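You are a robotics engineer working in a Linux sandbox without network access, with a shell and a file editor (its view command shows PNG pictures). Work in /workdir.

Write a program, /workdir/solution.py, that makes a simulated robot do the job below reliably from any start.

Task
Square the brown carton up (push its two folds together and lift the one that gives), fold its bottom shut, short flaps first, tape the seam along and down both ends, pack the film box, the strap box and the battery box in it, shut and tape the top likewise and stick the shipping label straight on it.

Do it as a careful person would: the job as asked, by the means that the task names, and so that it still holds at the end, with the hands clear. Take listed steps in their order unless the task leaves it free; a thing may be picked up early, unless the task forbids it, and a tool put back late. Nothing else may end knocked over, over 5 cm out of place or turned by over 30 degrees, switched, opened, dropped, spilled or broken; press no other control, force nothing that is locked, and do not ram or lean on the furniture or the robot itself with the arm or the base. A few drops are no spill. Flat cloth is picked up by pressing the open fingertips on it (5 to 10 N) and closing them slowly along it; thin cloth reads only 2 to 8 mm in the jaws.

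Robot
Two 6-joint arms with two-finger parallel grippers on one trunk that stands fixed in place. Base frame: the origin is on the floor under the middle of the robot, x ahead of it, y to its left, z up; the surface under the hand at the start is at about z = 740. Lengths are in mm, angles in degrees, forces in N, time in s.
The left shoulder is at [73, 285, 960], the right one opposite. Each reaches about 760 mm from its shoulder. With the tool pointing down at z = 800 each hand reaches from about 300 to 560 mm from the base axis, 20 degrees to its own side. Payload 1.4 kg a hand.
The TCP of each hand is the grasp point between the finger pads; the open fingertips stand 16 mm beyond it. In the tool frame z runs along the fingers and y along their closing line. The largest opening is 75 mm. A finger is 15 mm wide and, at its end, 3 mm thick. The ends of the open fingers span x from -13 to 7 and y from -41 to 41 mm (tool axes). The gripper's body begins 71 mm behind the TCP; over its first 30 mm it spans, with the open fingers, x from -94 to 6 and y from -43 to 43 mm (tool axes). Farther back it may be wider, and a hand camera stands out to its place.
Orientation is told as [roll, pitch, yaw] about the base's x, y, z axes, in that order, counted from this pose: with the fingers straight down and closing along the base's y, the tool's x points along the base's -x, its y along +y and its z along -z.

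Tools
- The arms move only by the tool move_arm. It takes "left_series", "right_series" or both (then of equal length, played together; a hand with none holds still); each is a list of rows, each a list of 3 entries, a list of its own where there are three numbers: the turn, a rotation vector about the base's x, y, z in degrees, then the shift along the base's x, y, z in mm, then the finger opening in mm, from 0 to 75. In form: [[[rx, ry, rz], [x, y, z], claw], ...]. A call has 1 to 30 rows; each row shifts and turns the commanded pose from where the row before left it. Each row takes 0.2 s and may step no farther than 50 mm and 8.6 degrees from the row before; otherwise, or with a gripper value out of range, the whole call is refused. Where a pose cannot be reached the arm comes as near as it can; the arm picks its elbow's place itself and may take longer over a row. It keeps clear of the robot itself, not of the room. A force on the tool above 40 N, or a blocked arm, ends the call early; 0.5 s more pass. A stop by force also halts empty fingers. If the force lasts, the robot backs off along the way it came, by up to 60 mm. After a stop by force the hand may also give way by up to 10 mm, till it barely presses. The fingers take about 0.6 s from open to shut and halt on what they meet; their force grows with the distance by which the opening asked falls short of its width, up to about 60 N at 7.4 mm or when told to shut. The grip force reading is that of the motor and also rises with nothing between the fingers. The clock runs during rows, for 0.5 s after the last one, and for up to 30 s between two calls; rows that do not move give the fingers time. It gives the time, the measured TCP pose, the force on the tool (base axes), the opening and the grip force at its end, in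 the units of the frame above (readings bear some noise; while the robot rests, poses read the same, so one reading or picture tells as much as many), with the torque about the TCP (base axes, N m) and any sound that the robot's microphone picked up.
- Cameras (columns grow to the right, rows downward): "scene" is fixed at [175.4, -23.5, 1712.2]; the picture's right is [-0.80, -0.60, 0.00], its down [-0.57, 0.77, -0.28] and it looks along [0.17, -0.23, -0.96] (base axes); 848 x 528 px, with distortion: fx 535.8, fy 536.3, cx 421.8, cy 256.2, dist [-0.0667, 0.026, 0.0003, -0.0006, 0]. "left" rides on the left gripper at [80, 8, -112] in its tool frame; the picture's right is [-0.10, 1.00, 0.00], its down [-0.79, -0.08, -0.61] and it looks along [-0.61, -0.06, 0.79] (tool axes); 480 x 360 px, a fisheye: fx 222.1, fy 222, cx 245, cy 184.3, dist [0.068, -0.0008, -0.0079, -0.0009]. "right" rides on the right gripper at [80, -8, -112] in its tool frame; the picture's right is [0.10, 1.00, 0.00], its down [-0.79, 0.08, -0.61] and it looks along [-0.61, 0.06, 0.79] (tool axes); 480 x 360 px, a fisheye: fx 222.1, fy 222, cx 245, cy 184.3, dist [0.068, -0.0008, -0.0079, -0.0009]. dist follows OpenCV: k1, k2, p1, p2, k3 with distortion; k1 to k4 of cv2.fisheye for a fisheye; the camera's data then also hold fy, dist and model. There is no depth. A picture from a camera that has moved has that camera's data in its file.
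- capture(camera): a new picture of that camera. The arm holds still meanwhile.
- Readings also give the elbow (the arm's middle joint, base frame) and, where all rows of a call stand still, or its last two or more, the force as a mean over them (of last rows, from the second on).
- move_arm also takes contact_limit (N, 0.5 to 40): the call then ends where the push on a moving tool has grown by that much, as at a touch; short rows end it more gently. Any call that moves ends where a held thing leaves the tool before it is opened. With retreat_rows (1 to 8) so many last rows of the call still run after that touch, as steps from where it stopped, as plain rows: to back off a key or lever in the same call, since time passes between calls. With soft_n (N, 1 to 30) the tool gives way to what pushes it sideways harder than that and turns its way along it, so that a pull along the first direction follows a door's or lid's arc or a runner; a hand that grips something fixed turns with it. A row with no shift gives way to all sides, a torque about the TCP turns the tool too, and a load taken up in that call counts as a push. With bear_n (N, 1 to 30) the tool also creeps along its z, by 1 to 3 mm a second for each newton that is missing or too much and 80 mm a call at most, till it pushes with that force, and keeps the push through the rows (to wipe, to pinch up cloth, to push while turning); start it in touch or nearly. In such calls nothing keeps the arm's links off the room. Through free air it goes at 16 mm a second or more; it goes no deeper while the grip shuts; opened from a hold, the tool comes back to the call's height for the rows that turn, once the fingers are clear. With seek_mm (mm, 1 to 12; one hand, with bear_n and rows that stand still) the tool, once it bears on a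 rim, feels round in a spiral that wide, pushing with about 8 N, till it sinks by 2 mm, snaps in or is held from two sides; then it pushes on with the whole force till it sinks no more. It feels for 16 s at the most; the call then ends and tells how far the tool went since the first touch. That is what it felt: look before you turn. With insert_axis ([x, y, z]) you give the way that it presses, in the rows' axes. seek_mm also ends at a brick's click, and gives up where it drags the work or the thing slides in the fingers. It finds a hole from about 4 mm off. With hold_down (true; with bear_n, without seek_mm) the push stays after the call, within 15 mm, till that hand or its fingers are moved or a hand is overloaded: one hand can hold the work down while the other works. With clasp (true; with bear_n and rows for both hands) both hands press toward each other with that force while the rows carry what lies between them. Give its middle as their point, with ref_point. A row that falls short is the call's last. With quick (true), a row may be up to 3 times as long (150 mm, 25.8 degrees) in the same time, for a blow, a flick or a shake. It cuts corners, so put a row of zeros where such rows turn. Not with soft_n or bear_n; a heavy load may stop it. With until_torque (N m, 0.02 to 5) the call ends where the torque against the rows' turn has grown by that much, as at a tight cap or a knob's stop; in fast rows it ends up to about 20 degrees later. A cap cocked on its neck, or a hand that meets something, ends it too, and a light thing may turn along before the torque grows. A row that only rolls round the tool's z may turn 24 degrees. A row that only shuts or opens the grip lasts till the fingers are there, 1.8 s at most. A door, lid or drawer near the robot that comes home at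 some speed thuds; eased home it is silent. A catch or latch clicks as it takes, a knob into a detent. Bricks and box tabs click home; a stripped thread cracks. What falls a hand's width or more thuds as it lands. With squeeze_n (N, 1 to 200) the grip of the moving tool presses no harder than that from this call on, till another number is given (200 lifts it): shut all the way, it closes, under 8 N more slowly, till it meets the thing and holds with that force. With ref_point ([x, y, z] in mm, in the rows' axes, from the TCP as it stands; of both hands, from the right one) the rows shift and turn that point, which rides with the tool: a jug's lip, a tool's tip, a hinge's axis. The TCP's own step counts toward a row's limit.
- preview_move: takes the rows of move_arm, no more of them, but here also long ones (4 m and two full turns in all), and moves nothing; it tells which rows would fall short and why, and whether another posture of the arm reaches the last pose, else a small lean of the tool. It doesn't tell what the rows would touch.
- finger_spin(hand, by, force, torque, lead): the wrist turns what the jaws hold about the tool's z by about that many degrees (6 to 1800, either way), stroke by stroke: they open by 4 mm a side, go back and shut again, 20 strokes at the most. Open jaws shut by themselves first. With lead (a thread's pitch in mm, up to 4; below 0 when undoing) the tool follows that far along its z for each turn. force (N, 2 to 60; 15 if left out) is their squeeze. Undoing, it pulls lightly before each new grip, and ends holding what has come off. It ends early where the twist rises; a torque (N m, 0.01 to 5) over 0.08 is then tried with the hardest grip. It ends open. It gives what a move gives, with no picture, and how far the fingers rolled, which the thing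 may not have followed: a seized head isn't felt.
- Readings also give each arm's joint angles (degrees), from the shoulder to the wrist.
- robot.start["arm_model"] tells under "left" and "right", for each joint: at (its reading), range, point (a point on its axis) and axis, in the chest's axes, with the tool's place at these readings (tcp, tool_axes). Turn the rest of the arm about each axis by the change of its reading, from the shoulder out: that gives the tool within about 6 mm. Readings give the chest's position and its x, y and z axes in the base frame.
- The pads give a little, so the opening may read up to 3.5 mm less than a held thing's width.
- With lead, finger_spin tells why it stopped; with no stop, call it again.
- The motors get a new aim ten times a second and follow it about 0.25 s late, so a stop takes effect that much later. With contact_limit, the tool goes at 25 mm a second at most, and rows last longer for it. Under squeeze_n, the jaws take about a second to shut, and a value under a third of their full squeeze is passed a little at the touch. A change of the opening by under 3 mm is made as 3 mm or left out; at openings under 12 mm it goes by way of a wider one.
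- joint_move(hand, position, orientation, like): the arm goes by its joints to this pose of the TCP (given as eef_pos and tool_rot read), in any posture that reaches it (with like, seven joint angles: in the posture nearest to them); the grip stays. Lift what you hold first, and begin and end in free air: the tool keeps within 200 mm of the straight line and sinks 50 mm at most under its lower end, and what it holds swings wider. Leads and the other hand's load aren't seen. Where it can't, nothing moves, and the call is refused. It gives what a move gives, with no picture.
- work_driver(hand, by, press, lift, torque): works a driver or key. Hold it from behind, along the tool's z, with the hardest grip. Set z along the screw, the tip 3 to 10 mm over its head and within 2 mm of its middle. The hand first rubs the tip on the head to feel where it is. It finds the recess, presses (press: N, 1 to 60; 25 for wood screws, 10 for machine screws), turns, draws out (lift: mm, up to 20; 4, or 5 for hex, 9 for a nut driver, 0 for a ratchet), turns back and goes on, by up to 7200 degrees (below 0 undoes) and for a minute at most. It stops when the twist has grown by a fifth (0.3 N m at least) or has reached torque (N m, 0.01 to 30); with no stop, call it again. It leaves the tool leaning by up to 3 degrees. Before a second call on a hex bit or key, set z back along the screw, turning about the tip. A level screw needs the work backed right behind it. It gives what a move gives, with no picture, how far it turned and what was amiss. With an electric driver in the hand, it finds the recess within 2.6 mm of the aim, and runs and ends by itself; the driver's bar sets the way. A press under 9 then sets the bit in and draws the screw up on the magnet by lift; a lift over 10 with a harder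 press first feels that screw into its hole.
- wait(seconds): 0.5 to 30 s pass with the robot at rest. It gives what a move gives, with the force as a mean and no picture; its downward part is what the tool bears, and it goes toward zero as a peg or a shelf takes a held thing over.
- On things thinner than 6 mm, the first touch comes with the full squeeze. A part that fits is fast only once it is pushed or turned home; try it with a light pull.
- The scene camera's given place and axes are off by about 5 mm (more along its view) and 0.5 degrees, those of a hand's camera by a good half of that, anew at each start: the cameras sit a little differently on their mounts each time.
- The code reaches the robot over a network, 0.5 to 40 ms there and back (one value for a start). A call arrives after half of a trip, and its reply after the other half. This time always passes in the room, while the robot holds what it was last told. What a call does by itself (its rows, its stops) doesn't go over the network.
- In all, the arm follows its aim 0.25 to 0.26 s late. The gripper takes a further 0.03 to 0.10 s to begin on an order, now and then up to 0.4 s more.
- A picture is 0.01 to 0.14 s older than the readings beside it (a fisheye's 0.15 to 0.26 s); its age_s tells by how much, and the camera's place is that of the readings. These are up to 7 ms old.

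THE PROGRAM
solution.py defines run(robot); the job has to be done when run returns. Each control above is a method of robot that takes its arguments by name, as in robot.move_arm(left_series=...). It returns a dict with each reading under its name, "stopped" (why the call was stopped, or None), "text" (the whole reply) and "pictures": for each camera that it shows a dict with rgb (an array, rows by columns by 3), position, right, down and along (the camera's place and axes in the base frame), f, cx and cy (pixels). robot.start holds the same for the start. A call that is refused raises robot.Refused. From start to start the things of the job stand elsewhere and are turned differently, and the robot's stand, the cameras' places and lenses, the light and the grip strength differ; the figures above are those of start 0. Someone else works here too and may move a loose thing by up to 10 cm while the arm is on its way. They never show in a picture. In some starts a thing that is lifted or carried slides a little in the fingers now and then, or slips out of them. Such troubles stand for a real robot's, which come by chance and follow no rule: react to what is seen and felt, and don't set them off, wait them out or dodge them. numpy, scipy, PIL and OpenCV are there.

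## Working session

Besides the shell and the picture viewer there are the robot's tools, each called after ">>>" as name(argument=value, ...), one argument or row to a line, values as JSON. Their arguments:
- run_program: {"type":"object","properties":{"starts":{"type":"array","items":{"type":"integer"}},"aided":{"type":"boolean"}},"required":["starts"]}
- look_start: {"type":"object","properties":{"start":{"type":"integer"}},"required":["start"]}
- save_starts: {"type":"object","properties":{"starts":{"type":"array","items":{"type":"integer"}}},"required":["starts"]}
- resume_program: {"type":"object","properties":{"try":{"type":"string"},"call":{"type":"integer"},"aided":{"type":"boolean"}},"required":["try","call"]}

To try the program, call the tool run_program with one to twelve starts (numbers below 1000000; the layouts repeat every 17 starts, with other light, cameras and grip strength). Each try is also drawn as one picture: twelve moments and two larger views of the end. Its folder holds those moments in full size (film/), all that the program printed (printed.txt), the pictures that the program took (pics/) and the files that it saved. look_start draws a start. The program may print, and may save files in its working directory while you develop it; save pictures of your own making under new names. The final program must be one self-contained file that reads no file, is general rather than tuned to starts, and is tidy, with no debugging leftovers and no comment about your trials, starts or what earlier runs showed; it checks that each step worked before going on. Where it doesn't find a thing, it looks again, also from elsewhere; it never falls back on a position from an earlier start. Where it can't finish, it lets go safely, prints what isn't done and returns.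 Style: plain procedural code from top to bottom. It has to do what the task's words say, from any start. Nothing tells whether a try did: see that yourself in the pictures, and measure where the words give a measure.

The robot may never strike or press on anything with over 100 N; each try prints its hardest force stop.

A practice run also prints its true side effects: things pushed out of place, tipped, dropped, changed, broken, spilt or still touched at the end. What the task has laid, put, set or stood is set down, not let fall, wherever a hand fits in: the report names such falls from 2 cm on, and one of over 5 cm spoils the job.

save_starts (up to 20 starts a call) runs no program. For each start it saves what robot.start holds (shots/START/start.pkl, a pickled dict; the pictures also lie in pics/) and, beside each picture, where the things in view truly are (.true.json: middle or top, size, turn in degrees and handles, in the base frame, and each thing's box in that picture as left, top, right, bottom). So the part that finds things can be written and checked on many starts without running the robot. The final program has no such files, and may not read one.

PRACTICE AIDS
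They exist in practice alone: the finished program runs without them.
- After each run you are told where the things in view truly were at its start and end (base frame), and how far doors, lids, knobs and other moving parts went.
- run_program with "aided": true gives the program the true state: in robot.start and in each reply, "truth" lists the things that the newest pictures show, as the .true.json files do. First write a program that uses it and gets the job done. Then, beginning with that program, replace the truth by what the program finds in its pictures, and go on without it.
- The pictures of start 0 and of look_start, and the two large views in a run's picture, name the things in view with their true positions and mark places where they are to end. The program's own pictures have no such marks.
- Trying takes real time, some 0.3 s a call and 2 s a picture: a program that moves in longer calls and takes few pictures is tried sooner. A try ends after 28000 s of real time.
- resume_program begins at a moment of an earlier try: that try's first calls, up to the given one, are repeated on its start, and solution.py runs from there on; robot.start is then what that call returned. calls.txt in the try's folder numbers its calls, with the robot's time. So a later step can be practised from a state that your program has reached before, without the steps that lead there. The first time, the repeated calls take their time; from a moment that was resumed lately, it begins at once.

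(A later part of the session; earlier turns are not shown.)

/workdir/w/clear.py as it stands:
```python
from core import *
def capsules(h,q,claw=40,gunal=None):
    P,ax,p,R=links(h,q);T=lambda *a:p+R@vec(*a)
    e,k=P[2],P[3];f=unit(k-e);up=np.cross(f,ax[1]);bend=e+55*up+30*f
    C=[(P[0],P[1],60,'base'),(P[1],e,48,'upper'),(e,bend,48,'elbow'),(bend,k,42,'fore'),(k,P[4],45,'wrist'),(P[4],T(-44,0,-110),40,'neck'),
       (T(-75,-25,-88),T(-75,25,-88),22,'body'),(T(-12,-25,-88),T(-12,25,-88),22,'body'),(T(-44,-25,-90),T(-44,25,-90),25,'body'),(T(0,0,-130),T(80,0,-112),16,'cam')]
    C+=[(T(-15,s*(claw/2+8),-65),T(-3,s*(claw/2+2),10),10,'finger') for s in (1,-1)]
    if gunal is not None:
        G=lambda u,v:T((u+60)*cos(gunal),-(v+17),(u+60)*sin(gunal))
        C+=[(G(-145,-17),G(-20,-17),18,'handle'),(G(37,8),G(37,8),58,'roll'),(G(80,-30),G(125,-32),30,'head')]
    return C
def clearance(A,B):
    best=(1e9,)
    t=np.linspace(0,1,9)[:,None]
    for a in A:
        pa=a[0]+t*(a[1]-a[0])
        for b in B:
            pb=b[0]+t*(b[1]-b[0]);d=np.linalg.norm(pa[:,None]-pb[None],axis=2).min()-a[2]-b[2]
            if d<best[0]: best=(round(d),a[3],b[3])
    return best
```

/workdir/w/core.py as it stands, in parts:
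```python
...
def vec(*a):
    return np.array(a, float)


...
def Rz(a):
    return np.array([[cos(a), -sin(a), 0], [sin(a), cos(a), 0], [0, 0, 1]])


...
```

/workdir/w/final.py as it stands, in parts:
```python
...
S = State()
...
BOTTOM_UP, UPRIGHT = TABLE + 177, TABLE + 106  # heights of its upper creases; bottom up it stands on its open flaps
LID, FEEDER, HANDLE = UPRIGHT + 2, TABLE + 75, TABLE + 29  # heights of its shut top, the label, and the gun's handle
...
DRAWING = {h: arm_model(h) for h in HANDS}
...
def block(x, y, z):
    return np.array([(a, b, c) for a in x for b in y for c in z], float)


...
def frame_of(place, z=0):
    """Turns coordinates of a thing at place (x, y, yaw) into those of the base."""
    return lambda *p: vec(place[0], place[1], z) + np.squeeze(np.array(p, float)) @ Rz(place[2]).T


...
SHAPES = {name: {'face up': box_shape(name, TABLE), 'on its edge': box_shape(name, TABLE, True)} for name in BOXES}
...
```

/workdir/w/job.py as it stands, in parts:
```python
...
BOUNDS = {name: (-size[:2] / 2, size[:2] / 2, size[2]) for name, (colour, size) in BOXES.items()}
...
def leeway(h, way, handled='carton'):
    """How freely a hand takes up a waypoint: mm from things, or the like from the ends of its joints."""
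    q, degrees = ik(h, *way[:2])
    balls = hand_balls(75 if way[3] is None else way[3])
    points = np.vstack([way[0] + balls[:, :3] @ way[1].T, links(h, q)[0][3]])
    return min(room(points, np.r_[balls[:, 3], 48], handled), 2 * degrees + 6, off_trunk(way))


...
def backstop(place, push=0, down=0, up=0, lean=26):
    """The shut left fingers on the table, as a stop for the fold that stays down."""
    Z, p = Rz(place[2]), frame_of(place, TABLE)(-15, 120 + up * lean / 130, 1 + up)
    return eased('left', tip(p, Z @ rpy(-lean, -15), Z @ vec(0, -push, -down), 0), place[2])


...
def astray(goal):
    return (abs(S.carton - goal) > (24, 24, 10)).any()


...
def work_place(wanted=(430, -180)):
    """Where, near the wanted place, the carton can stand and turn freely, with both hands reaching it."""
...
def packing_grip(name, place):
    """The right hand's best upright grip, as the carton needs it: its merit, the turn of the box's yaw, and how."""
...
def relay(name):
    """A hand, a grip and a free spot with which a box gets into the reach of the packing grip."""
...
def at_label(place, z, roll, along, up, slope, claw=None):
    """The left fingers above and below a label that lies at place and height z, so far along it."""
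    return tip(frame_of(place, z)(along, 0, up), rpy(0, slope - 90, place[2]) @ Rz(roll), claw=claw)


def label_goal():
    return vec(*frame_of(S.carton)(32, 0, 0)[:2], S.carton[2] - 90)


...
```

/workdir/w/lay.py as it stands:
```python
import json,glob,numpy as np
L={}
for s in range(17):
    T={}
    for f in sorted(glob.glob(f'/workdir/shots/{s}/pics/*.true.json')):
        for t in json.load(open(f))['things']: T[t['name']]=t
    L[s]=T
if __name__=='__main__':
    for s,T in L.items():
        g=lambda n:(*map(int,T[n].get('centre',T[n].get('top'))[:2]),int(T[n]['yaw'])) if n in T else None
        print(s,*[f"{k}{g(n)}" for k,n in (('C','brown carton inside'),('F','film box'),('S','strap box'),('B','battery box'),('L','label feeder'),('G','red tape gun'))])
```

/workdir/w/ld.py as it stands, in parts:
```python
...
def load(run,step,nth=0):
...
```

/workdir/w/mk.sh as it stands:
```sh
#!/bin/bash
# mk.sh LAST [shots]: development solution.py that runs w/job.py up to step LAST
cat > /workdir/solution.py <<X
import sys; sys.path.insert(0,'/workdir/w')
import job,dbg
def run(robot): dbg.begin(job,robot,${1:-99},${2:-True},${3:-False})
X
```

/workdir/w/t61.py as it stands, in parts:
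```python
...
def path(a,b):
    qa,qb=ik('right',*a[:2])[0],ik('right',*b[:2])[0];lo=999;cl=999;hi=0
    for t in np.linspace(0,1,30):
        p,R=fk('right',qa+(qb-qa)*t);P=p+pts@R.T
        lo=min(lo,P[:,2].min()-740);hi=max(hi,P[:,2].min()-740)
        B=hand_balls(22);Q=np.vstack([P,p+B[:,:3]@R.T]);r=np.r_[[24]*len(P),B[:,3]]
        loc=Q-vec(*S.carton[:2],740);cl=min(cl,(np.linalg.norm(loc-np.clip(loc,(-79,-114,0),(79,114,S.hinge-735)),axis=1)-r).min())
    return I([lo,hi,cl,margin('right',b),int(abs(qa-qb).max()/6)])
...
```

```bash
cd /workdir/w; cat see.py
```

```text
from core import *  # DEV


# ------------------------------------------------------------------ cameras
def project(pic, P):
    """The pixels at which a picture shows these points."""
    x, y, z = np.moveaxis((P - pic['position']) @ pic['axes'], -1, 0)
    k = pic['dist']
    if pic['model'] == 'fisheye':
        r = np.hypot(x, y) + 1e-9
        t = np.minimum(np.arctan2(r, z), 1.5)
        u, v = np.array([x, y]) * t * np.polyval([*k[3::-1], 1], t * t) / r
    else:
        x, y = np.array([x, y]) / np.maximum(z, 1)
        r2 = x * x + y * y
        s = 1 + r2 * (k[0] + r2 * (k[1] + r2 * k[4]))
        u = x * s + 2 * k[2] * x * y + k[3] * (r2 + 2 * x * x)
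        v = y * s + 2 * k[3] * x * y + k[2] * (r2 + 2 * y * y)
    return np.stack([pic['f'] * u + pic['cx'], pic['fy'] * v + pic['cy']], -1)


def placed(pic, errors):
    """The picture with its camera's place, corrected by the errors of the camera and its arm."""
    camera = pic['camera']
    p, R = (0, np.eye(3)) if camera == 'scene' else fk(camera, pic['joints'], arm_model(camera, errors[6:]))
    return dict(pic, position=p + R @ (pic['place'] + errors[:3]), axes=R @ turned(errors[3:6]) @ pic['turn'])


def tones_of(rgb, camera):
    """Redness, blueness and lightness, counted from those of the teal table, the least red of all large surfaces.
    What is too bright for the camera counts as white."""
    r, g, b = np.log(cv2.GaussianBlur(rgb.astype(np.float32), (0, 0), 0.7) + 4).transpose(2, 0, 1)
    tones = np.dstack([r - g, b - g, g])
    lit = tones[g > 3.8]
    if camera not in S.teal:
        S.teal[camera] = np.median(lit[lit[:, 0] <= np.percentile(lit[:, 0], 10)], axis=0)
    teal = lit[(abs(lit - S.teal[camera])[:, :2] < (0.18, 0.14)).all(1)]
    tones -= np.median(teal, axis=0) if len(teal) > 0.04 * g.size else S.teal[camera]
    tones[(np.maximum(r, b) > 5.51) & (g > 5.2), :2] = 0.35, -0.03
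    return tones


def take(camera):
    pic = dict(S.robot.capture(camera=camera)['pictures'][camera], camera=camera)
    pic['place'], pic['turn'] = np.array(pic['position']), np.array([pic['right'], pic['down'], pic['along']]).T
    if camera != 'scene':
        p, R = read_pose(camera)
        pic.update(place=(pic['place'] - p) @ R, turn=R.T @ pic['turn'], joints=joints(camera))
    pic['tones'] = tones_of(pic['rgb'], camera)
    S.keep(pic)  # DEV
    return placed(pic, S.errors[camera])


def sample(image, uv):
    return cv2.remap(image, uv.astype(np.float32), None, cv2.INTER_LINEAR, borderValue=(9, 9, 9))


# The ranges of redness, blueness and lightness.
COLOURS = {'table': ((-0.25, 0.16), (-0.09, 0.12), (-1.3, 0.6)),
           'floor': ((0.33, 0.55), (-0.2, 0.1), (-1.3, 0.6)),
           'brown': ((0.44, 0.8), (-0.58, -0.2), (-1.6, 0.6)),
           'deep brown': ((0.55, 0.85), (-0.85, -0.35), (-3, -0.6)),
           'green': ((-1.2, 0.2), (-0.7, -0.13), (-1.6, 0.6)),
           'blue': ((-1.2, 0.22), (0.17, 1.2), (-1.8, 0.6)),
           'cream': ((0.27, 0.5), (-0.19, 0.02), (-0.6, 1.2)),
           'white': ((0.22, 0.48), (-0.1, 0.12), (0.1, 1.2)),
           'grey': ((0.22, 0.5), (-0.18, 0.12), (-0.9, 0.7)),
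           'dark': ((0.1, 0.48), (-0.1, 0.25), (-3, -0.12)),
           'orange': ((0.66, 1.1), (-1.6, -0.58), (-1.8, 0.6)),
           'red': ((1.12, 3), (-0.5, 0.2), (-2.5, 0.3))}
BLENDS = {'card': ('brown', 'deep brown'), 'tape': ('orange', 'deep brown'),
          'taped card': ('brown', 'deep brown', 'orange'), 'paper': ('white', 'cream')}


def coloured(tones, colour):
    ranges = [np.array(COLOURS[name]).T for name in BLENDS.get(colour, (colour,))]
    return np.any([((tones > low) & (tones < high)).all(-1) for low, high in ranges], axis=0).astype(np.float32)


# ------------------------------------------------------------------ finding things
def block(x, y, z):
    return np.array([(a, b, c) for a in x for b in y for c in z], float)


def drum(x, y, radius, z):
    return np.array([(x + radius * cos(a), y + radius * sin(a), c) for a in range(0, 360, 20) for c in z])


def frame_of(place, z=0):
    """Turns coordinates of a thing at place (x, y, yaw) into those of the base."""
    return lambda *p: vec(place[0], place[1], z) + np.squeeze(np.array(p, float)) @ Rz(place[2]).T


def plan_view(pic, centre, half, step):
    """The picture as it lies on the level plane through centre, with x down the rows."""
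    grid = np.arange(-(half // step), half // step + 1) * step
    P = centre + np.dstack([*np.meshgrid(grid, grid, indexing='ij'), np.zeros((len(grid),) * 2)])
    return dict(tones=sample(pic['tones'], project(pic, P)), points=P, eye=pic['position'], step=step)


def paint(view, shape, place):
    """Which of a shape's layers each pixel of the view would show, 0 for none."""
    eye, corner = view['eye'], view['points'][0, 0]
    image = np.zeros(view['tones'].shape[:2], np.uint8)
    for number, (colour, solids) in enumerate(shape, 1):
        for solid in solids:
            rays = frame_of(place)(solid) - eye
            P = eye + rays * ((corner[2] - eye[2]) / np.minimum(rays[:, 2:], -5))
            outline = cv2.convexHull(((P - corner)[:, 1::-1] / view['step'] * 16).astype(np.int32))
            cv2.fillConvexPoly(image, outline, number, shift=4)
    return image


def evidence(view, shape):
    """For each layer of a shape, how far each pixel speaks for it or against it."""
    table = coloured(view['tones'], 'table')
    return [coloured(view['tones'], colour) - table for colour, solids in shape]


def extent(shape):
    """The height of a shape's middle, and its radius."""
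    P = np.vstack([solid for colour, solids in shape for solid in solids])
    return (P[:, 2].min() + P[:, 2].max()) / 2, np.hypot(P[:, 0], P[:, 1]).max()


def ring(image, gap, breadth):
    near, far = [cv2.dilate(image, np.ones((2 * n + 1,) * 2)) > 0 for n in (gap, gap + breadth)]
    return far & ~near


def on_table(P):
    """An edge that was hidden may lie farther out than it seemed, as far as the table's size allows."""
    low, high, xy = S.edges[::2], S.edges[1::2], P[..., :2]
    return ((np.minimum(low, high - TABLE_SIZE) < xy) & (xy < np.maximum(high, low + TABLE_SIZE))).all(-1)


def search(pic, shape, near, reach, turn):
    """The rough place, within reach and turn of near, that suits a shape standing free on the table."""
    z, radius = extent(shape)
    half = radius * 1.3 + 60
    view, small = [plan_view(pic, vec(*near[:2], z), h, 4) for h in (half + reach, half)]
    inside = evidence(view, shape)
    around = coloured(view['tones'], 'table') - coloured(view['tones'], shape[-1][0])
    best, rim = [], len(small['tones']) // 2
    middles = view['points'][rim:-rim, rim:-rim]
    for yaw in near[2] + np.arange(-turn, turn + 1, 6):
        image = paint(small, shape, (*near[:2], yaw))
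        pairs = [(w, image == number) for number, w in enumerate(inside, 1)] + [(0.7 * around, ring(image, 1, 3))]
        score = sum(cv2.matchTemplate(w, np.float32(mask / (mask.sum() + 1)), cv2.TM_CCORR) for w, mask in pairs)
        score[~on_table(middles)] -= 9
        best.append((score.max(), *middles[np.unravel_index(score.argmax(), score.shape)][:2], yaw))
    return np.array(max(best)[1:])


def fit(pic, shape, place, steps=(8, 4, 2, 1)):
    """The best place near the given one, and how well it suits: 1 if the shape has its colours all over,
    less where bare table shows within its outline, its colour goes on outside, or its last layer is missing."""
    z, radius = extent(shape)
    view = plan_view(pic, vec(*place[:2], z), radius * 1.5 + 70, 1 + radius // 120 * 0.5)
    weights = evidence(view, shape)

    def shown(p):
        image = paint(view, shape, p)
        return np.concatenate([w[image == number] for number, w in enumerate(weights, 1)])

    ways = [np.array(w) * (1, 1, 60 / radius) for w in np.vstack([np.eye(3), -np.eye(3)])]
    score = shown(place).sum()
    for step in steps:
        for _ in range(12):
            better, p = max(((shown(place + step * w).sum(), place + step * w) for w in ways), key=lambda t: t[0])
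            if better <= score:
                break
            score, place = better, p
    within, image = shown(place), paint(view, shape, place)
    spilt, last = np.sum(weights[-1][ring(image, 0, 20)] > 0), weights[-1][image == len(shape)]
    return place, min((within.sum() - spilt) / (len(within) + 1), last.sum() / (len(last) + 1) + 0.25)


def locate(pic, shape, near, reach=110, turn=30):
    return fit(pic, shape, search(pic, shape, near, reach, turn))


def lying_carton(angle, far=126):
    """The carton on its side, its side walls at that angle to the table."""
    low = [block((-126, far), (y,), (743,)) for y in (-113, 113)]
    high = [edge + vec(0, -154 * cos(angle), 5 + 150 * sin(angle)) for edge in low]
    return [('taped card', [np.vstack(wall) for wall in (low, high, (low[0], high[0]), (low[1], high[1]))])]


def standing_carton(hinge, far=0, near=0, short=0):
    """The carton on end, with its upper flaps folded in by so many degrees. Bottom up, it is open below."""
    long_wall, short_wall = HALF_WIDTH - vec(4, 0), HALF_LENGTH - vec(4, 0)
    solids = [block((-78, 78), (-113, 113), (TABLE, TABLE + 4))] if hinge == UPRIGHT else []
    for s, long in ((1, far), (-1, near)):
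        solids.append(block(s * long_wall, (-HALF_LENGTH, HALF_LENGTH), (TABLE, hinge)))
        solids.append(block((-HALF_WIDTH, HALF_WIDTH), s * short_wall, (TABLE, hinge)))
        solids.append(np.vstack([block(s * (long_wall - r * sin(long)), (-111, 111), (hinge + r * cos(long),))
                                 for r in (0, 75)]))
        solids.append(np.vstack([block((-74, 74), s * (short_wall - r * sin(short)), (hinge + r * cos(short),))
                                 for r in (0, 72)]))
    return [('taped card', solids)]


def box_shape(name, floor, on_edge=False):
    colour, (length, breadth, height) = BOXES[name]
    if on_edge:
        breadth, height = height, breadth
    return [(colour, [block(*np.outer((length, breadth), (-0.5, 0.5)), (floor, floor + height))])]


def gun_on_edge(side, pitch):
    """The tape gun standing on the edge where its roll (side 1) or its roller is, its head raised by pitch."""
    R = Ry(-pitch) @ Rx(-90 * side)
    head = np.vstack([drum(37, 8, 54, (-24, 24)), drum(138, -48, 15, (-24, 24))]) @ R.T
    handle = block((-150, -26), (-29, -5), (-15, 15)) @ R.T
    lift = (TABLE - head[:, 2].min()) * UP
    return [('tape', [head + lift]), ('red', [handle + lift])]


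BOXES = {'film box': ('green', vec(114, 56, 38)), 'strap box': ('cream', vec(100, 50, 40)),
         'battery box': ('blue', vec(76, 48, 30))}
SHAPES = {name: {'face up': box_shape(name, TABLE), 'on its edge': box_shape(name, TABLE, True)} for name in BOXES}
SHAPES['label'] = {'face up': [('dark', [block((-34, 85), (-60, 60), (TABLE, 813))]),
                               ('white', [block((-57, 57), (-38, 38), (FEEDER,))])]}
SHAPES['tape gun'] = {
    'face up': [('orange', [drum(37, 8, 54, (745, 793))]),
                ('red', [drum(37, 8, 35, (796,)), block((-150, -26), (-29, -5), (754, 784))])],
    'face down': [('orange', [drum(37, -8, 54, (741, 789))]), ('red', [drum(37, -8, 35, (789,))]),
                  ('grey', [np.array([(-47, -23, 787), (58, -23, 794), (138, 52, 799), (-47, 34, 787)])]),
                  ('red', [block((-150, -50), (5, 29), (746, 776))])],
    'on its roll': gun_on_edge(1, 21), 'on its nose': gun_on_edge(1, -49), 'on its roller': gun_on_edge(-1, 7)}
FLAT_CARTON = [('card', [block((-125, 125), (-258, 108), (745, 751))])]


# ------------------------------------------------------------------ calibration
# How large the errors may be: a camera's place and turn, then its arm's place, tilt and joints' zeros;
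# for the landmarks, the flat carton's place and the table's four edges.
SPREAD = {'scene': [6] * 3 + [0.5] * 3, 'landmarks': [50, 50, 10] + [20] * 4}
SPREAD['left'] = SPREAD['right'] = [2.5] * 3 + [0.3] * 3 + [9, 9, 5, 0.7, 0.7, 0.1] + [1, 1, 1, 2.5, 2, 4]


def landmarks(marks):
    """Points on the edges of the flat carton and of the table, and the edges' outward normals."""
    carton = [(x, s * (185 if abs(x) < 50 else 182), 750 - 2.5 * s, 0, s, 0)
              for x in (-110, -90, -70, -30, -10, 10, 30, 70, 90, 110) for s in (1, -1)]
    carton += [(s * 126, y, 752.5, s, 0, 0) for y in range(-175, 25, 12) for s in (1, -1)]
    carton += [(s * 124, y, 747, s, 0, 0) for y in range(50, 180, 20) for s in (1, -1)]
    carton = np.array(carton, float)
    near, far, right, left = marks[3:]
    table = [(x, y, TABLE, s, 0, 0) for x, s in ((near, -1), (far, 1)) for y in np.linspace(right + 30, left - 30, 40)]
    table += [(x, y, TABLE, 0, s, 0) for y, s in ((right, -1), (left, 1)) for x in np.linspace(near + 30, far - 30, 24)]
    both = np.vstack([np.c_[frame_of(marks)(carton[:, :3] - vec(0, 75, 0)), carton[:, 3:] @ Rz(marks[2]).T], table])
    return both[:, :3], both[:, 3:], np.arange(len(both)) < len(carton)


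def edges(pic, marks, reach):
    """Looks across each landmark for its edge: which were found, where, and the way across."""
    P, normal, of_carton = landmarks(marks)
    uv = project(pic, P)
    across = (project(pic, P + np.cross(normal, UP)) - uv)[:, ::-1] * (1, -1)
    across *= np.sign(((project(pic, P + normal) - uv) * across).sum(1, keepdims=True))
    across /= np.linalg.norm(across, axis=1, keepdims=True) + 1e-9
    steps = np.arange(-reach - 4, reach + 4.1, 0.5)
    lines = uv[:, None] + steps[:, None] * across[:, None]
    tones, rgb = sample(pic['tones'], lines), sample(pic['rgb'].astype(np.float32), lines)
    brown, table, floor = [coloured(tones, colour) for colour in ('card', 'table', 'floor')]

    def ahead(a, n):
        return np.roll(a, -n, 1)

    fits = np.where(of_carton[:, None], ahead(brown, -5) * ahead(brown, -8) * (1 - ahead(brown, 5)) * ahead(table, 8),
                    ahead(table, -5) * ahead(table, -8) * ahead(floor, 5) * ahead(floor, 8))
    signal = np.where(of_carton[:, None], rgb[..., 0], rgb[..., 1] - rgb[..., 0])
    drop = ahead(signal, -2) - ahead(signal, 2)
    best = (drop * fits)[:, 8:-8].argmax(1) + 8
    rows, around = np.arange(len(P))[:, None], best[:, None] + np.arange(-3, 4)
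    weight = np.maximum(drop[rows, around] - 0.3 * drop[rows, best[:, None]], 1e-9)
    offset = (weight * steps[around]).sum(1) / weight.sum(1)
    found = (drop * fits)[rows[:, 0], best] > 10
    return found, (uv + across * offset[:, None])[found], across[found]


def calibrate(pics, marks):
    """Finds the errors of arms and cameras with which all pictures agree about the landmarks.
    Returns the landmarks and the pixels by which they still disagree."""
    cuts = np.cumsum([len(s) for s in SPREAD.values()])[:-1]
    spread = np.concatenate(list(SPREAD.values()))

    def parts(x):
        errors = dict(zip(SPREAD, np.split(x * spread, cuts)))
        return errors, marks + errors['landmarks']

    def misses(x, seen):
        errors, now = parts(x)
        P = landmarks(now)[0]
        return np.concatenate([((project(placed(pic, errors[pic['camera']]), P[found]) - uv) * across).sum(1)
                               for pic, (found, uv, across) in zip(pics, seen)])

    x = np.zeros(len(spread))
    for reach in (40, 30, 20, 12, 8, 5, 3, 3):
        errors, now = parts(x)
        seen = [edges(placed(pic, errors[pic['camera']]), now, reach) for pic in pics]
        miss = misses(x, seen)
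        slope = np.array([misses(x + d, seen) - miss for d in np.eye(len(x)) * 0.01]).T / 0.01
        step = np.zeros(len(x))
        for _ in range(8):
            weighted = slope.T * (0.5 / (1 + ((miss + slope @ step) / (0.2 * reach)) ** 2))
            step = -np.linalg.solve(weighted @ slope + np.eye(len(x)), weighted @ miss + x)
        x += step
    S.errors, now = parts(x)
    S.arm = {h: arm_model(h, S.errors[h][6:]) for h in HANDS}
    return now, np.median(abs(miss))


def table_edges(pic):
    """Its near, far, right and left edge, as far as the picture shows the table."""
    view = plan_view(pic, vec(550, -200, TABLE), 900, 4)
    table = cv2.morphologyEx(coloured(view['tones'], 'table'), cv2.MORPH_OPEN, np.ones((5, 5)))
    P = view['points'][table > 0]
    check(len(P), 'the table is not to be seen')
    return np.r_[np.percentile(P[:, 0], (0.2, 99.8)), np.percentile(P[:, 1], (0.2, 99.8))]
```

```bash
cd /workdir/w; cat dry.py | head -70; python3 - <<'X'
import json,glob
for s in range(17):
    T={}
    for f in glob.glob(f'/workdir/shots/{s}/pics/*.true.json'):
        j=json.load(open(f))
        L=j if isinstance(j,list) else j.get('things',j)
        for t in L: T[t['name']]=t
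    if s==0: print(list(T), T['film box'])
X
```

```text
"""dry run of job.py on an ideal robot with ideal sight. usage: dry.py [layouts]"""
import sys,os,io,pickle;sys.path.insert(0,'/workdir/w')
import job,dbg,core;from job import *
from lib import R2rpy
from lay import L
from clear import capsules,clearance
import traceback,hashlib;H=hashlib.md5()
os.makedirs('/tmp/dry',exist_ok=True);os.chdir('/tmp/dry')
GUN=pickle.load(open('/workdir/w/gun.pkl','rb'))
class Robot:
    Refused=ValueError
    def __init__(s,k): s.start=pickle.load(open(f'/workdir/shots/{k}/start.pkl','rb'));s.r=dict(s.start);s.P={h:(np.array(s.r[h+'_eef_pos']),rpy(*s.r[h+'_tool_rot'])) for h in HANDS}
    def rep(s): return dict(s.r,stopped=None,text='heard: rip')
    def move_arm(s,**k):
        H.update(repr([np.round(np.r_[r[0],r[1],r[2]]+1e-5,2).tolist() for h in HANDS for r in k.get(h+'_series',[])]).encode())
        for h in HANDS:
            if h+'_series' in k:
                rows=k[h+'_series'];assert 0<len(rows)<=30
                for a,b,c in rows: assert np.linalg.norm(a)<=8.6*(3 if k.get('quick') else 1) and np.linalg.norm(b)<=50*(3 if k.get('quick') else 1) and 0<=c<=75,(a,b,c)
                p,R=S.aim[h][:2];q=ik(h,p,R)[0];s.r[h+'_eef_pos']=p.tolist();s.r[h+'_tool_rot']=R2rpy(R).tolist();s.r[h+'_width']=rows[-1][2];s.r[h+'_joint angles']=np.insert(q,2,0).tolist()
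        for i in range(len(rows)):
            for h in HANDS:
                if h+'_series' in k: a,b,c=k[h+'_series'][i];s.P[h]=(s.P[h][0]+b,turned(a)@s.P[h][1])
            for h in HANDS:
                c=s.P[h][0]+s.P[h][1]@vec(80,0,-112)
                if h+'_series' in k and c[0]<197 and abs(c[1])<330 and c[2]<1000:
                    f=[f for f in traceback.extract_stack() if f.filename.endswith('job.py')][-1];print('GAP',f.name+':'+str(f.lineno)+h[0],round(c[0])-200,'trunk',f'{c[1]:.0f},{c[2]:.0f}')
            if np.linalg.norm(s.P['left'][0]-s.P['right'][0])<450 and (i%2 or i==len(rows)-1):
                g=clearance(*[capsules(h,ik(h,*s.P[h])[0],S.claw[h]) for h in HANDS])
                if g[0]<int(os.environ.get('G',45)):
                    f=[f for f in traceback.extract_stack() if f.filename.endswith('job.py')][-1];print('GAP',f.name+':'+str(f.lineno),*g)
        for h in HANDS:
            d=np.linalg.norm(s.P[h][0]-S.aim[h][0])
            if h+'_series' in k and len(rows)<30 and d>int(os.environ.get('LAG',999)):
                f=[f for f in traceback.extract_stack() if f.filename.endswith('job.py')][-1];print('GAP',f.name+':'+str(f.lineno)+h[0],-round(d),'lag','')
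        s.r['time']+=.5+.2*len(rows);return s.rep()
    def wait(s,seconds): s.r['time']+=seconds;return s.rep()
def survey():
    T=L[K];c=T['brown carton inside'];S.errors={};S.parking={h:(100*SIDE[h],260) for h in HANDS}
    S.carton=np.r_[(vec(*c['top'])+Rz(c['yaw']+90)@vec(45,0,0))[:2],c['yaw']+90];S.edges=vec(GUN[K][0]-214,GUN[K][0]+481,-900,420)
    S.things={n:vec(*T[n]['centre'][:2],T[n]['yaw']) for n in BOXES};S.things['tape gun']=vec(*GUN[K],10)
    t=T['shipping label'];S.things['label']=vec(*t['centre'][:2],t['yaw']+90);park();S.gun_home=S.things['tape gun'];S.lies={k:'face up' for k in SHAPES}
def see_carton(shapes):
    park();f=sys._getframe(1);n=f.f_code.co_name
    if n=='square_up': return 90 if N.get(('fold',K)) else 0
    if len(shapes)==2: N[n]=N.get(n,-1)+1;return list(shapes)[N[n]%2]
    return list(shapes)[0]
N={}
job.STEPS[0]=('',survey);job.STEPS[1]=('',park);job.see_carton=see_carton;job.find=lambda *n:(park(),n==('tape gun',) and S.claw['right']==60 and S.things.update({'tape gun':sys._getframe(2).f_locals['goal']}) if n==('tape gun',) and sys._getframe(1).f_lineno and N.get('moved') else 0);job.still_there=lambda h,n:True;job.show=lambda *a:0
_f=job.fold_over;job.fold_over=lambda p:(_f(p),N.update({('fold',K):1}))
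job.see_label=lambda near,*a:(travel(right=eased('right', at(frame_of(S.carton)(32, -70, 1010), rpy(0, 0, S.carton[2] + 90), claw=75))),near)[1];job.take=lambda c:0;job.spot=job.locate=lambda *a:(0,0)
_s=job.shift_gun
def _sg(goal):
    def fnd(*n):
        park()
        if N.get('c'): S.things['tape gun']=goal
        N['c']=1
    o=job.find;job.find=fnd;N['c']=0
    _s(goal);job.find=o
job.shift_gun=_sg
job.approach=travel;job.width=lambda h:0 if S.gun_astray==False and sys._getframe(1).f_code.co_name=='fetch_label' else (40 if h=='right' and job.packed() else 20) if 'fold_short_flaps' in (sys._getframe(1).f_code.co_name,sys._getframe(2).f_code.co_name) else 60;job.hub_breadth=lambda:100;job.is_packed=lambda n:True;import itertools;C=itertools.count(2,2);job.unwound=lambda:next(C);C2=itertools.cycle([False,True]);job.snapped=lambda:next(C2)
for n in ('holds','label_lies'): setattr(job,n,lambda *a,**k:True)
job.pivot=lambda *a:0;_l=itertools.cycle(['bottom up','on its side','upright']);_fs=job.feel_stance
def _feel():
    c=S.carton;k=next(_l);o=job.lag;n=itertools.count(1);job.lag=lambda h:vec(0,0,20*(next(n)=={'bottom up':1,'on its side':2,'upright':3}[k]))
    if k!='on its side': S.carton=c+(35,0,0)
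    r=_fs();job.lag=o;return r
job.feel_stance=_feel
dbg.D.dry=True;out=sys.stdout
for K in map(int,sys.argv[1:]) if sys.argv[1:] else range(17):
['brown carton', 'film box', 'brown carton inside', 'strap box', 'battery box', 'shipping label', 'brown carton left wall', 'brown carton left bottom flap', 'brown carton front bottom flap', 'brown carton left top flap', 'brown carton front top flap', 'label feeder', 'brown carton back wall', 'brown carton back bottom flap', 'brown carton back top flap'] {'name': 'film box', 'centre': [485.0, -88.0, 759.0], 'size': [114.0, 56.0, 38.0], 'yaw': 177.0, 'tilt': 0, 'foot_top_z': [740.0, 778.0], 'box': [191, 178, 220, 235]}
```

```bash
cd /workdir/w; sed -n 70,120p dry.py; cat lay.py; python3 - <<'X'
import pickle,numpy as np
from lay import L
G=pickle.load(open('gun.pkl','rb'))
for k in range(17):
    T=L[k];c=T['brown carton inside']
    f=lambda n:'%4d %4d %4d'%(*T[n]['centre'][:2],T[n]['yaw']) if n in T else '      -       '
    print('%2d'%k,'gun',G[k],'| cart %4d %4d %4d'%(*c['top'][:2],c['yaw']+90),'| film',f('film box'),'| strap',f('strap box'),'| bat',f('battery box'),'| lab',f('shipping label'),'| leaf',f('carton leaflet'))
X
```

```text
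for K in map(int,sys.argv[1:]) if sys.argv[1:] else range(17):
    try: dbg.begin(job,Robot(K))
    finally: sys.stdout=out
    step='';o=[];cnt={};G={}
    for l in open('log.txt'):
        l=l.strip()
        if l.startswith('=='): step=l.split()[2]
        elif l.startswith('UNREACH'):
            k=(step,l.split()[1]);cnt[k]=cnt.get(k,0)+1
            if cnt[k]==1: o.append('\n     '+step+l[7:])
        elif l.startswith('GAP'):
            w=l.split();k=(step,w[1]);G[k]=min(G.get(k,(99,)),(int(w[2]),w[3],w[-1]))
        elif not l.startswith(tuple(os.environ.get('X','heard,clasp,direct,relay,END,roller,The,stance').split(','))): o.append(l[:90])
    print(K,H.hexdigest()[:8],*o[:int(os.environ.get('N',14))],*[f'\n     GAP {k[0]} {k[1]} {g[0]} {g[1]}/{g[2]}' for k,g in G.items() if int(k[0])<16 or int(k[0])>22 or not os.environ.get('B')])
import json,glob,numpy as np
L={}
for s in range(17):
    T={}
    for f in sorted(glob.glob(f'/workdir/shots/{s}/pics/*.true.json')):
        for t in json.load(open(f))['things']: T[t['name']]=t
    L[s]=T
if __name__=='__main__':
    for s,T in L.items():
        g=lambda n:(*map(int,T[n].get('centre',T[n].get('top'))[:2]),int(T[n]['yaw'])) if n in T else None
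        print(s,*[f"{k}{g(n)}" for k,n in (('C','brown carton inside'),('F','film box'),('S','strap box'),('B','battery box'),('L','label feeder'),('G','red tape gun'))])
 0 gun (364, -666) | cart  276 -274   24 | film  485  -88  177 | strap  314  -70   33 | bat  304   76   45 | lab  493   83 -116 | leaf       -       
 1 gun (514, -666) | cart  447 -258  -20 | film  607 -103 -176 | strap  463  -73    5 | bat  518  119    5 | lab  705   29  -98 | leaf       -       
 2 gun (464, -666) | cart  405 -255    0 | film  575  -94  159 | strap  371  -16   -1 | bat  455  103  -18 | lab  555   50  -90 | leaf       -       
 3 gun (514, -566) | cart  413 -163   -7 | film  540   37  -99 | strap  375   62  147 | bat  533  206   91 | lab  653  169 -125 | leaf  760 -244  -94
 4 gun (414, -466) | cart  385  -94    3 | film  505  111   12 | strap  359  144   35 | bat  299  252  -76 | lab  504  303  -73 | leaf       -       
 5 gun (414.0, -616.0) | cart  316 -230   12 | film  563 -100  -13 | strap  355  -21 -143 | bat  267  148  -52 | lab  496  157 -104 | leaf       -       
 6 gun (414.0, -616.0) | cart  355 -205    0 | film  585  -34 -140 | strap  379  -10  -82 | bat  251   42  142 | lab  505  100  -90 | leaf       -       
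 7 gun (414, -516) | cart  346 -141    4 | film  529   60  175 | strap  367   78   55 | bat  363  308  100 | lab  500  229  -72 | leaf  739 -113  -79
 8 gun (514, -566) | cart  430 -156   -1 | film  542   49   -7 | strap  399   57 -156 | bat  361  163  -52 | lab  530  216 -103 | leaf       -       
 9 gun (364, -516) | cart  245  -83    0 | film  482  106  173 | strap  348  175   11 | bat  359  276 -166 | lab  459  227  -96 | leaf       -       
10 gun (564, -616) | cart  502 -240  -12 | film  609  -36   20 | strap  468  -23  150 | bat  440  110   75 | lab  615  176 -117 | leaf       -       
11 gun (464.0, -516.0) | cart  400 -152   32 | film  347  106  178 | strap  571   90  -21 | bat  434  312  160 | lab  570  236  -67 | leaf       -       
12 gun (414, -666) | cart  345 -283  -17 | film  430  -77  -96 | strap  286  -63  106 | bat  329  142 -158 | lab  528   49  -89 | leaf       -       
13 gun (514, -666) | cart  534 -248  -24 | film  681  -52  -22 | strap  413  -71  -21 | bat  387   47  114 | lab  513  119  -69 | leaf       -       
14 gun (364, -516) | cart  229 -120    1 | film  427   43  -26 | strap  277   97 -101 | bat  266  263  172 | lab  428  264 -116 | leaf  663 -126 -102
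15 gun (564, -516) | cart  466  -91   -9 | film  684   59   25 | strap  438  132  -30 | bat  488  291  -56 | lab  651  192  -80 | leaf       -       
16 gun (464, -516) | cart  348  -61    0 | film  590   92    1 | strap  390  107   -8 | bat  395  232   62 | lab  540  213  -56 | leaf       -       
```

```bash
cd /workdir/w; python3 - <<'X'
import pickle,numpy as np
from lay import L
from core import *
G=pickle.load(open('gun.pkl','rb'))
A=[]
for k in range(17):
    T=L[k];c=T['brown carton inside'];g=np.array(G[k],float)
    car=np.r_[(vec(*c['top'])+Rz(c['yaw']+90)@vec(45,0,0))[:2]-g,c['yaw']+90]
    row=[car]+[np.r_[np.array(T[n]['centre'][:2])-g,T[n]['yaw']+90*(n=='shipping label')] for n in ('film box','strap box','battery box','shipping label')]
    A.append(row)
    print('%2d'%k,g.astype(int),*['| %4d %4d %4d'%tuple(r) for r in row])
A=np.array(A);print(A.mean(0).round());print(A.std(0).round());print(A.min(0).round());print(A.max(0).round())
X
sed -n 1,200p dbg.py | head -120
```

```text
 0 [ 364 -666] |  -46  410   24 |  121  578  177 |  -50  596   33 |  -60  742   45 |  129  749  -26
 1 [ 514 -666] |  -24  392  -20 |   93  563 -176 |  -51  593    5 |    4  785    5 |  191  695   -8
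 2 [ 464 -666] |  -14  411    0 |  111  572  159 |  -93  650   -1 |   -9  769  -18 |   91  716    0
 3 [ 514 -566] |  -56  397   -7 |   26  603  -99 | -139  628  147 |   19  772   91 |  139  735  -35
 4 [ 414 -466] |   15  374    3 |   91  577   12 |  -55  610   35 | -115  718  -76 |   90  769   17
 5 [ 414 -616] |  -53  395   12 |  149  516  -13 |  -59  595 -143 | -147  764  -52 |   82  773  -14
 6 [ 414 -616] |  -14  411    0 |  171  582 -140 |  -35  606  -82 | -163  658  142 |   91  716    0
 7 [ 414 -516] |  -23  378    4 |  115  576  175 |  -47  594   55 |  -51  824  100 |   86  745   18
 8 [ 514 -566] |  -39  409   -1 |   28  615   -7 | -115  623 -156 | -153  729  -52 |   16  782  -13
 9 [ 364 -516] |  -74  433    0 |  118  622  173 |  -16  691   11 |   -5  792 -166 |   95  743   -6
10 [ 564 -616] |  -17  366  -12 |   45  580   20 |  -96  593  150 | -124  726   75 |   51  792  -27
11 [ 464 -516] |  -25  387   32 | -117  622  178 |  107  606  -21 |  -30  828  160 |  106  752   23
12 [ 414 -666] |  -25  369  -17 |   16  589  -96 | -128  603  106 |  -85  808 -158 |  114  715    1
13 [ 514 -666] |   61  399  -24 |  167  614  -22 | -101  595  -21 | -127  713  114 |   -1  785   21
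14 [ 364 -516] |  -90  396    1 |   63  559  -26 |  -87  613 -101 |  -98  779  172 |   64  780  -26
15 [ 564 -516] |  -53  417   -9 |  120  575   25 | -126  648  -30 |  -76  807  -56 |   87  708   10
16 [ 464 -516] |  -71  455    0 |  126  608    1 |  -74  623   -8 |  -69  748   62 |   76  729   34
[[-33. 400.  -1.]
 [ 85. 585.  20.]
 [-69. 616.  -1.]
 [-76. 762.  23.]
 [ 89. 746.  -2.]]
[[ 35.  22.  14.]
 [ 68.  26. 112.]
 [ 56.  26.  86.]
 [ 56.  44. 102.]
 [ 43.  29.  20.]]
[[ -90.  367.  -24.]
 [-117.  516. -176.]
 [-139.  593. -156.]
 [-163.  658. -166.]
 [  -1.  695.  -35.]]
[[ 61. 455.  32.]
 [171. 622. 178.]
 [107. 691. 150.]
 [ 19. 828. 172.]
 [191. 792.  34.]]
"""development hooks: logging against the truth, pictures, saved states for resuming"""
from see import *
import pickle,os,sys,time
np.set_printoptions(precision=1,suppress=True,linewidth=200)
ST='/workdir/w/st3/';os.makedirs(ST,exist_ok=True)
class D: once=False;first=0;last=99;calls=0;k=0;truth={};dry=False;shots=True;robot=None;key=None;pics=[]
def I(a): return '['+' '.join(str(int(round(x))) for x in a)+']'
class Counted:
    def __init__(s,r): s.r=r;s.start=r.start;s.Refused=r.Refused
    def __getattr__(s,n):
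        def call(**k):
            D.calls+=1;r=getattr(s.r,n)(**k)
            if n=='capture' and 'truth' in r: D.truth={t['name']:t for t in r['truth']}
            return r
        return call
def begin(job,robot,last=99,shots=True,once=False):
    D.once=once
    sys.stdout=open('log.txt','w',buffering=1)
    D.first,D.last,D.calls,D.k,D.state,D.shots,D.pics=0,last,0,0,None,shots,[];S.keep=lambda p:D.pics.append({k:v for k,v in p.items() if k!='tones'}|dict(truth=D.truth,call=D.calls,teal=S.teal[p['camera']]))
    r=robot.start
    if r['time']>0:
        key=np.array([r['time'],r['left_eef_pos'][0],r['right_eef_pos'][1]])
        d,_,f=min((np.abs((np.array([float(x) for x in f[:-4].split('_')])-key)*[2,1,1]).max(),-os.path.getmtime(ST+f),f) for f in os.listdir(ST))
        if D.key: f=D.key
        else: assert d<3,('no state',d)
        D.first,D.calls,D.state=pickle.load(open(ST+f,'rb'))
    try: job.run(Counted(robot))
    finally:
        if not D.dry: pickle.dump(dict(pics=D.pics,errors=S.errors),open('D.pkl','wb'))
        print('END t',S.reply['time'],'calls',D.calls)
def skip(n):
    if n<D.first or n>D.last+1: return True
    if n==D.first and D.state:
        S.__dict__.update(D.state);S.caught=D.state.get('caught',False);S.lies={k:'face up' for k in SHAPES}|S.lies;S.edges=D.state['edges'] if 'edges' in D.state else vec(S.edge,S.edge+695,-900,420)
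        if D.key:
            for h in HANDS: S.claw[h]=float(np.clip(width(h),0,75));take_reading(h)
    r=S.reply
    if not D.dry: pickle.dump((n,D.calls,{k:v for k,v in S.__dict__.items() if k not in('robot','reply','keep')}),open(ST+'%s_%s_%s.pkl'%(r['time'],r['left_eef_pos'][0],r['right_eef_pos'][1]),'wb'))
    print('== step',n,'call',D.calls,'t',r['time']);return n>D.last
def show(*hs):
    for h in hs or HANDS:
        p,R=pose(h);a=S.aim[h]
        print(f" {h[0]} tip{I(p+16*R[:,2])} err{I(p+16*R[:,2]-a[0]-16*a[1][:,2])}{I(turn_of(R@a[1].T))} F{I(S.reply[h+'_wrist_force'])} w{width(h)}")
def crop(pic,c,r,name,im=None):
    u,v=project(pic,c);k=int(r*pic['f']/np.linalg.norm(c-pic['position']))
    im=cv2.getRectSubPix(np.ascontiguousarray(pic['rgb'][:,:,::-1]) if im is None else im,(2*k,2*k),(float(u),float(v)))
    D.k+=1;cv2.imwrite(f's{D.k:02d}_{name}.png',cv2.resize(im,(400,400),interpolation=cv2.INTER_CUBIC))
def ang():
    s=''
    for n,t in sorted(D.truth.items()):
        if 'now' in t and abs(t['now'])>1: s+=' '+''.join(w[:2] for w in n.split()[2:])+f"={t['now']:.0f}"
    t=D.truth.get('brown carton');return s+(f" {I(t['centre'])} {t['yaw']} {t['tilt']}" if t else '')
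def shot(name,r=250,cam='scene',c=None):
    if D.dry or not D.shots: return
    pic=take(cam);print('   ',name,ang())
    if cam=='scene': crop(pic,vec(*S.carton[:2],850) if c is None else c,r,name)
    else: D.k+=1;cv2.imwrite(f's{D.k:02d}_{name}.png',cv2.resize(pic['rgb'][:,:,::-1],(400,300),interpolation=cv2.INTER_AREA))
def overlay(pic,shape,place,im=None,col=(0,255,255)):
    im=pic['rgb'][:,:,::-1].copy() if im is None else im
    for c,solids in shape:
        for s in solids: cv2.polylines(im,[cv2.convexHull((project(pic,frame_of(place)(s))*16).astype(np.int32))],True,col,1,cv2.LINE_AA,4)
    return im
def versus(name,place,quality,pic,key=None,shapes=None):
    if place is None: print('  see',name,'nothing');return
    t=D.truth.get({'label':'shipping label','tape gun':'red tape gun'}.get(name,name))
    if name=='carton':
        tr=ang()
        if D.shots and key!=0: crop(pic,vec(*place[:2],850),250,'see',overlay(pic,shapes[key],place))
    else: tr=f"true {I(t.get('centre',t.get('top')))} {t['yaw']}" if t else ''
    print(f"  see {name} {pic['camera']} {I(place)} q{quality:.2f} {key if key is not None else ''}",tr)

def pivot(stage):
    if D.dry or not D.shots: return
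    take('scene');t=D.truth.get('brown carton');w=D.truth.get('brown carton back wall');o=''
    if t and w:
        a,b=vec(*t['centre']),vec(*w['centre']);u=unit(b-a);v=np.cross(u,Rz(stage[1])[:,1]);v=-v
        o=f"theta {atan(u[2],-u[0]):.0f} mid {I((a+b)/2)} grip "+' '.join(I([(fingertips(h)-(a+b)/2)@k for k in (u,v)]) for h in HANDS)
    print('  P',I(stage[0]),stage[2],o,'Fy',I([S.reply[h+'_wrist_force'][1] for h in HANDS]))

def rel(tag):
    if D.dry or not D.shots: return
    pic=take('scene');t=D.truth.get('red tape gun');p,R=pose('right')
    print(' ',tag,'w',width('right'),'gf',S.reply['right_grasp_force'],I(p),t and (I(t['centre']),t['yaw'],t.get('tilt')),'F',I(S.reply['right_wrist_force']),S.heard[-2:])
    crop(pic,p-vec(0,0,80),250,tag)
```

```bash
cd /workdir/w; nproc; cat > mc.py <<'X'
"""planner merits on real and made-up layouts"""
import sys,io,pickle,contextlib;sys.path.insert(0,'/workdir/w')
import job;from job import *
from lay import L
G=pickle.load(open('/workdir/w/gun.pkl','rb'))
NAMES=('film box','strap box','battery box','label')
def real(k):
    T=L[k];c=T['brown carton inside'];g=np.array(G[k],float)
    car=np.r_[(vec(*c['top'])+Rz(c['yaw']+90)@vec(45,0,0))[:2],c['yaw']+90]
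    return g,car,{n:np.r_[T[m]['centre'][:2],T[m]['yaw']+90*(n=='label')] for n,m in zip(NAMES,NAMES[:3]+('shipping label',))}
FL=((-126,-260),(126,110))
def outline(low,high,place,n=9):
    return frame_of(place)(np.vstack([block(np.linspace(low[0],high[0],n),(low[1],high[1]),(0,)),block((low[0],high[0]),np.linspace(low[1],high[1],n),(0,)),block(((low[0]+high[0])/2,),((low[1]+high[1])/2,),(0,))]))
def dist(a,pa,b,pb):
    d=1e9
    for (u,pu),(v,pv) in (((a,pa),(b,pb)),((b,pb),(a,pa))):
        loc=((outline(*u[:2],pu,25)-vec(*pv[:2],0))@Rz(pv[2]))[:,:2]
        d=min(d,np.linalg.norm(loc-np.clip(loc,v[0],v[1]),axis=1).min())
    return d
def gaps(car,th):
    items=[(FL,car)]+[(BOUNDS[n],th[n]) for n in NAMES]
    return {(i,j):dist(*items[i],*items[j]) for i in range(5) for j in range(i)}
def synth(seed):
    r=np.random.default_rng(seed);g=vec(364+50*r.integers(5),-666+50*r.integers(5));o=np.r_[g,0]
    while True:
        car=o+vec(-30+r.uniform(-65,65),405+r.uniform(-45,50),r.uniform(-32,32))
        th={'film box':o+vec(90+r.uniform(-80,80),580+r.uniform(-60,50),r.uniform(-180,180)),
            'strap box':o+vec(-75+r.uniform(-65,65),625+r.uniform(-50,60),r.uniform(-180,180)),
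            'battery box':o+vec(-75+r.uniform(-90,90),755+r.uniform(-90,75),r.uniform(-180,180)),
            'label':o+vec(90+r.uniform(-90,90),740+r.uniform(-50,55),r.uniform(-35,35))}
        if r.random()<0.15:
            a,b=r.choice(3,2,replace=False);a,b=NAMES[a],NAMES[b];th[a][:2],th[b][:2]=th[b][:2].copy(),th[a][:2].copy()
        d=gaps(car,th)
        if min(d.values())>GAP: return g,car,th
GAP=15
def grab(f,*a):
    """runs a planner and returns its result and the merit of it"""
    got={};mx=max
    def spy(*x,**k):
        r=mx(*x,**k)
        if 'key' in k and k['key'].__name__=='merit': got['m']=k['key'](r)
        return r
    job.max=spy
    try: r=f(*a)
    finally: del job.max
    return r,got.get('m')
def setup(g,car,th):
    S.arm=dict(DRAWING);S.height=1010;S.edges=vec(g[0]-214,g[0]+481,g[1]-200,g[1]+995)
    S.things={**{k:v.copy() for k,v in th.items()},'tape gun':vec(*g,10)};S.carton=car;S.lies={k:'face up' for k in SHAPES}
def judge(g,car,th):
    setup(g,car,th);o={}
    sq,m=grab(squaring_place);o['sq']=m+abs(sq[1]+150)/40+abs(sq[2])/8;o['sqp']=sq
    o['sweep']=min(dist(FL,p,BOUNDS[n],S.things[n]) for p in np.linspace(car,sq,8) for n in S.things)
    o['back']=max(leeway('left',backstop(sq,lean=a)) for a in (26,18,10))
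    S.carton=sq
    w,m=grab(work_place);o['work']=m+np.hypot(*(w[:2]-(430,-180)))/12;o['wp']=w
    S.carton=S.work=w;o['pack']=[]
    for names in (NAMES[:2],NAMES[:2],NAMES[2:3]):
        names=[n for n in names if n in S.things];seq=[]
        for _ in range(4):
            (merit,turn,how),name=max((packing_grip(n,S.things[n]),n) for n in names)
            if merit>=8: seq.append(f'D{merit:.0f}');break
            (merit,h,turn,how,goal),name=max(((relay(n),n) for n in names),key=lambda p:p[0][0])
            aside=work_place((400,-320))
            if merit<10 and astray(aside): S.carton=aside;seq.append('aside')
            elif merit<=-15: seq.append(f'FAIL{merit:.0f}');break
            else: seq.append(f'{h[0].upper()}{merit:.0f}');S.things[name]=goal
        else: seq.append('FAILloop')
        o['pack'].append(name[0]+':'+','.join(seq));del S.things[name]
    S.carton=w=work_place();S.hinge=UPRIGHT
    def way(roll, slope, along, up, claw=None):
        return at_label(S.things['label'], FEEDER, roll, along, up, slope - (along + 42) / 6 + up / 8, claw)
    def lm(how):
        taking = [leeway('left', way(*how, along, up), 'label') for along, up in ((-42, 0), (-76, 8), (-76, 45))]
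        return min(*taking, leeway('left', at_label(label_goal(), LID, how[0], -38, 12, 20)), 15) - how[1] / 2
    how=max(product((90,-90),range(15,40,3)),key=lm);o['lab']=(how[1],lm(how)+how[1]/2)
    return o
def one(k):
    lay=real(k) if k<17 else synth(k)
    S.hinge=BOTTOM_UP
    o=judge(*lay)
    return k,lay,o
def line(k,lay,o):
    return f"{k:4d} g{lay[0].astype(int)} gap{min(gaps(*lay[1:]).values()):3.0f} sq{o['sq']:4.0f} back{o['back']:4.0f} sweep{o['sweep']:4.0f} work{o['work']:4.0f} {o['wp'][:2].astype(int)} lab{o['lab'][0]}/{o['lab'][1]:.0f} "+' '.join(o['pack'])
if __name__=='__main__':
    from multiprocessing import Pool
    R=Pool(int(sys.argv[3]) if sys.argv[3:] else 2).map(one,range(int(sys.argv[1]),int(sys.argv[2])),1)
    pickle.dump(R,open(f'mc_{sys.argv[1]}.pkl','wb'))
    if len(R)<40:
        for r in R: print(line(*r))
X
export OMP_NUM_THREADS=1 OPENBLAS_NUM_THREADS=1; time python3 mc.py 0 17
```

```text
2
   0 g[ 364 -666] gap 28 sq  12 back  23 sweep   4 work  10 [ 400 -270] lab21/15 s:D30 f:D10 b:D30
   1 g[ 514 -666] gap 26 sq  12 back  24 sweep  26 work  10 [ 420 -260] lab15/15 s:D21 f:R18,D28 b:L24,D26
   2 g[ 464 -666] gap  1 sq  12 back  46 sweep  19 work  10 [ 420 -250] lab15/15 s:D30 f:R23,D27 b:L24,D28
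   3 g[ 514 -566] gap 21 sq  12 back  44 sweep  36 work  10 [ 430 -180] lab15/15 s:D30 f:L24,D30 b:L23,D26
   4 g[ 414 -466] gap 39 sq  -1 back  40 sweep  27 work  10 [ 430 -180] lab18/13 s:L25,D26 f:L24,D26 b:L24,D26
   5 g[ 414 -616] gap 34 sq  -5 back  16 sweep   0 work  10 [ 400 -260] lab24/15 s:D30 f:R24,D30 b:D16
   6 g[ 414 -616] gap 25 sq   8 back  38 sweep  20 work  10 [ 430 -220] lab18/15 s:L25,D30 f:aside,R24,D26 b:L25,D30
   7 g[ 414 -516] gap 35 sq  12 back  38 sweep  39 work  10 [ 430 -180] lab15/13 s:L25,D30 f:L24,D26 b:L24,D26
   8 g[ 514 -566] gap 30 sq  12 back  43 sweep  54 work  10 [ 430 -180] lab21/15 s:L25,D26 f:L24,D26 b:D26
   9 g[ 364 -516] gap  0 sq  12 back  72 sweep  48 work  10 [ 400 -180] lab30/15 s:L25,D26 f:L12,D26 b:L24,D26
  10 g[ 564 -616] gap 22 sq  12 back  44 sweep  14 work  10 [ 445 -220] lab15/15 s:D22 f:aside,R24,D26 b:L25,D26
  11 g[ 464 -516] gap 28 sq  12 back  56 sweep  36 work  10 [ 430 -180] lab15/13 f:D26 s:L24,D26 b:L23,D26
  12 g[ 414 -666] gap 14 sq   8 back  20 sweep  17 work  10 [ 420 -290] lab15/13 s:D30 f:L25,D30 b:D26
  13 g[ 514 -666] gap 33 sq  12 back  24 sweep  13 work  10 [ 400 -260] lab15/13 s:D12 f:R17,D26 b:D30
  14 g[ 364 -516] gap 30 sq   2 back  19 sweep  11 work  10 [ 400 -180] lab21/15 s:D30 f:D30 b:aside,R8,D30
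  15 g[ 564 -516] gap 17 sq  12 back  82 sweep  17 work  10 [ 445 -180] lab15/15 s:D26 f:L16,D27 b:L23,D26
  16 g[ 464 -516] gap 14 sq  12 back  54 sweep  20 work  10 [ 430 -180] lab15/13 s:D26 f:L24,D26 b:L24,D26
real	2m29.929s
user	4m48.151s
sys	0m0.128s
```

```bash
cd /workdir/w; export OMP_NUM_THREADS=1 OPENBLAS_NUM_THREADS=1; nohup nice -n 19 python3 mc.py 100 240 > mc100.txt 2>&1 &
cd /workdir/w; ./mk.sh 99 True False
```

```text
(no output)
```

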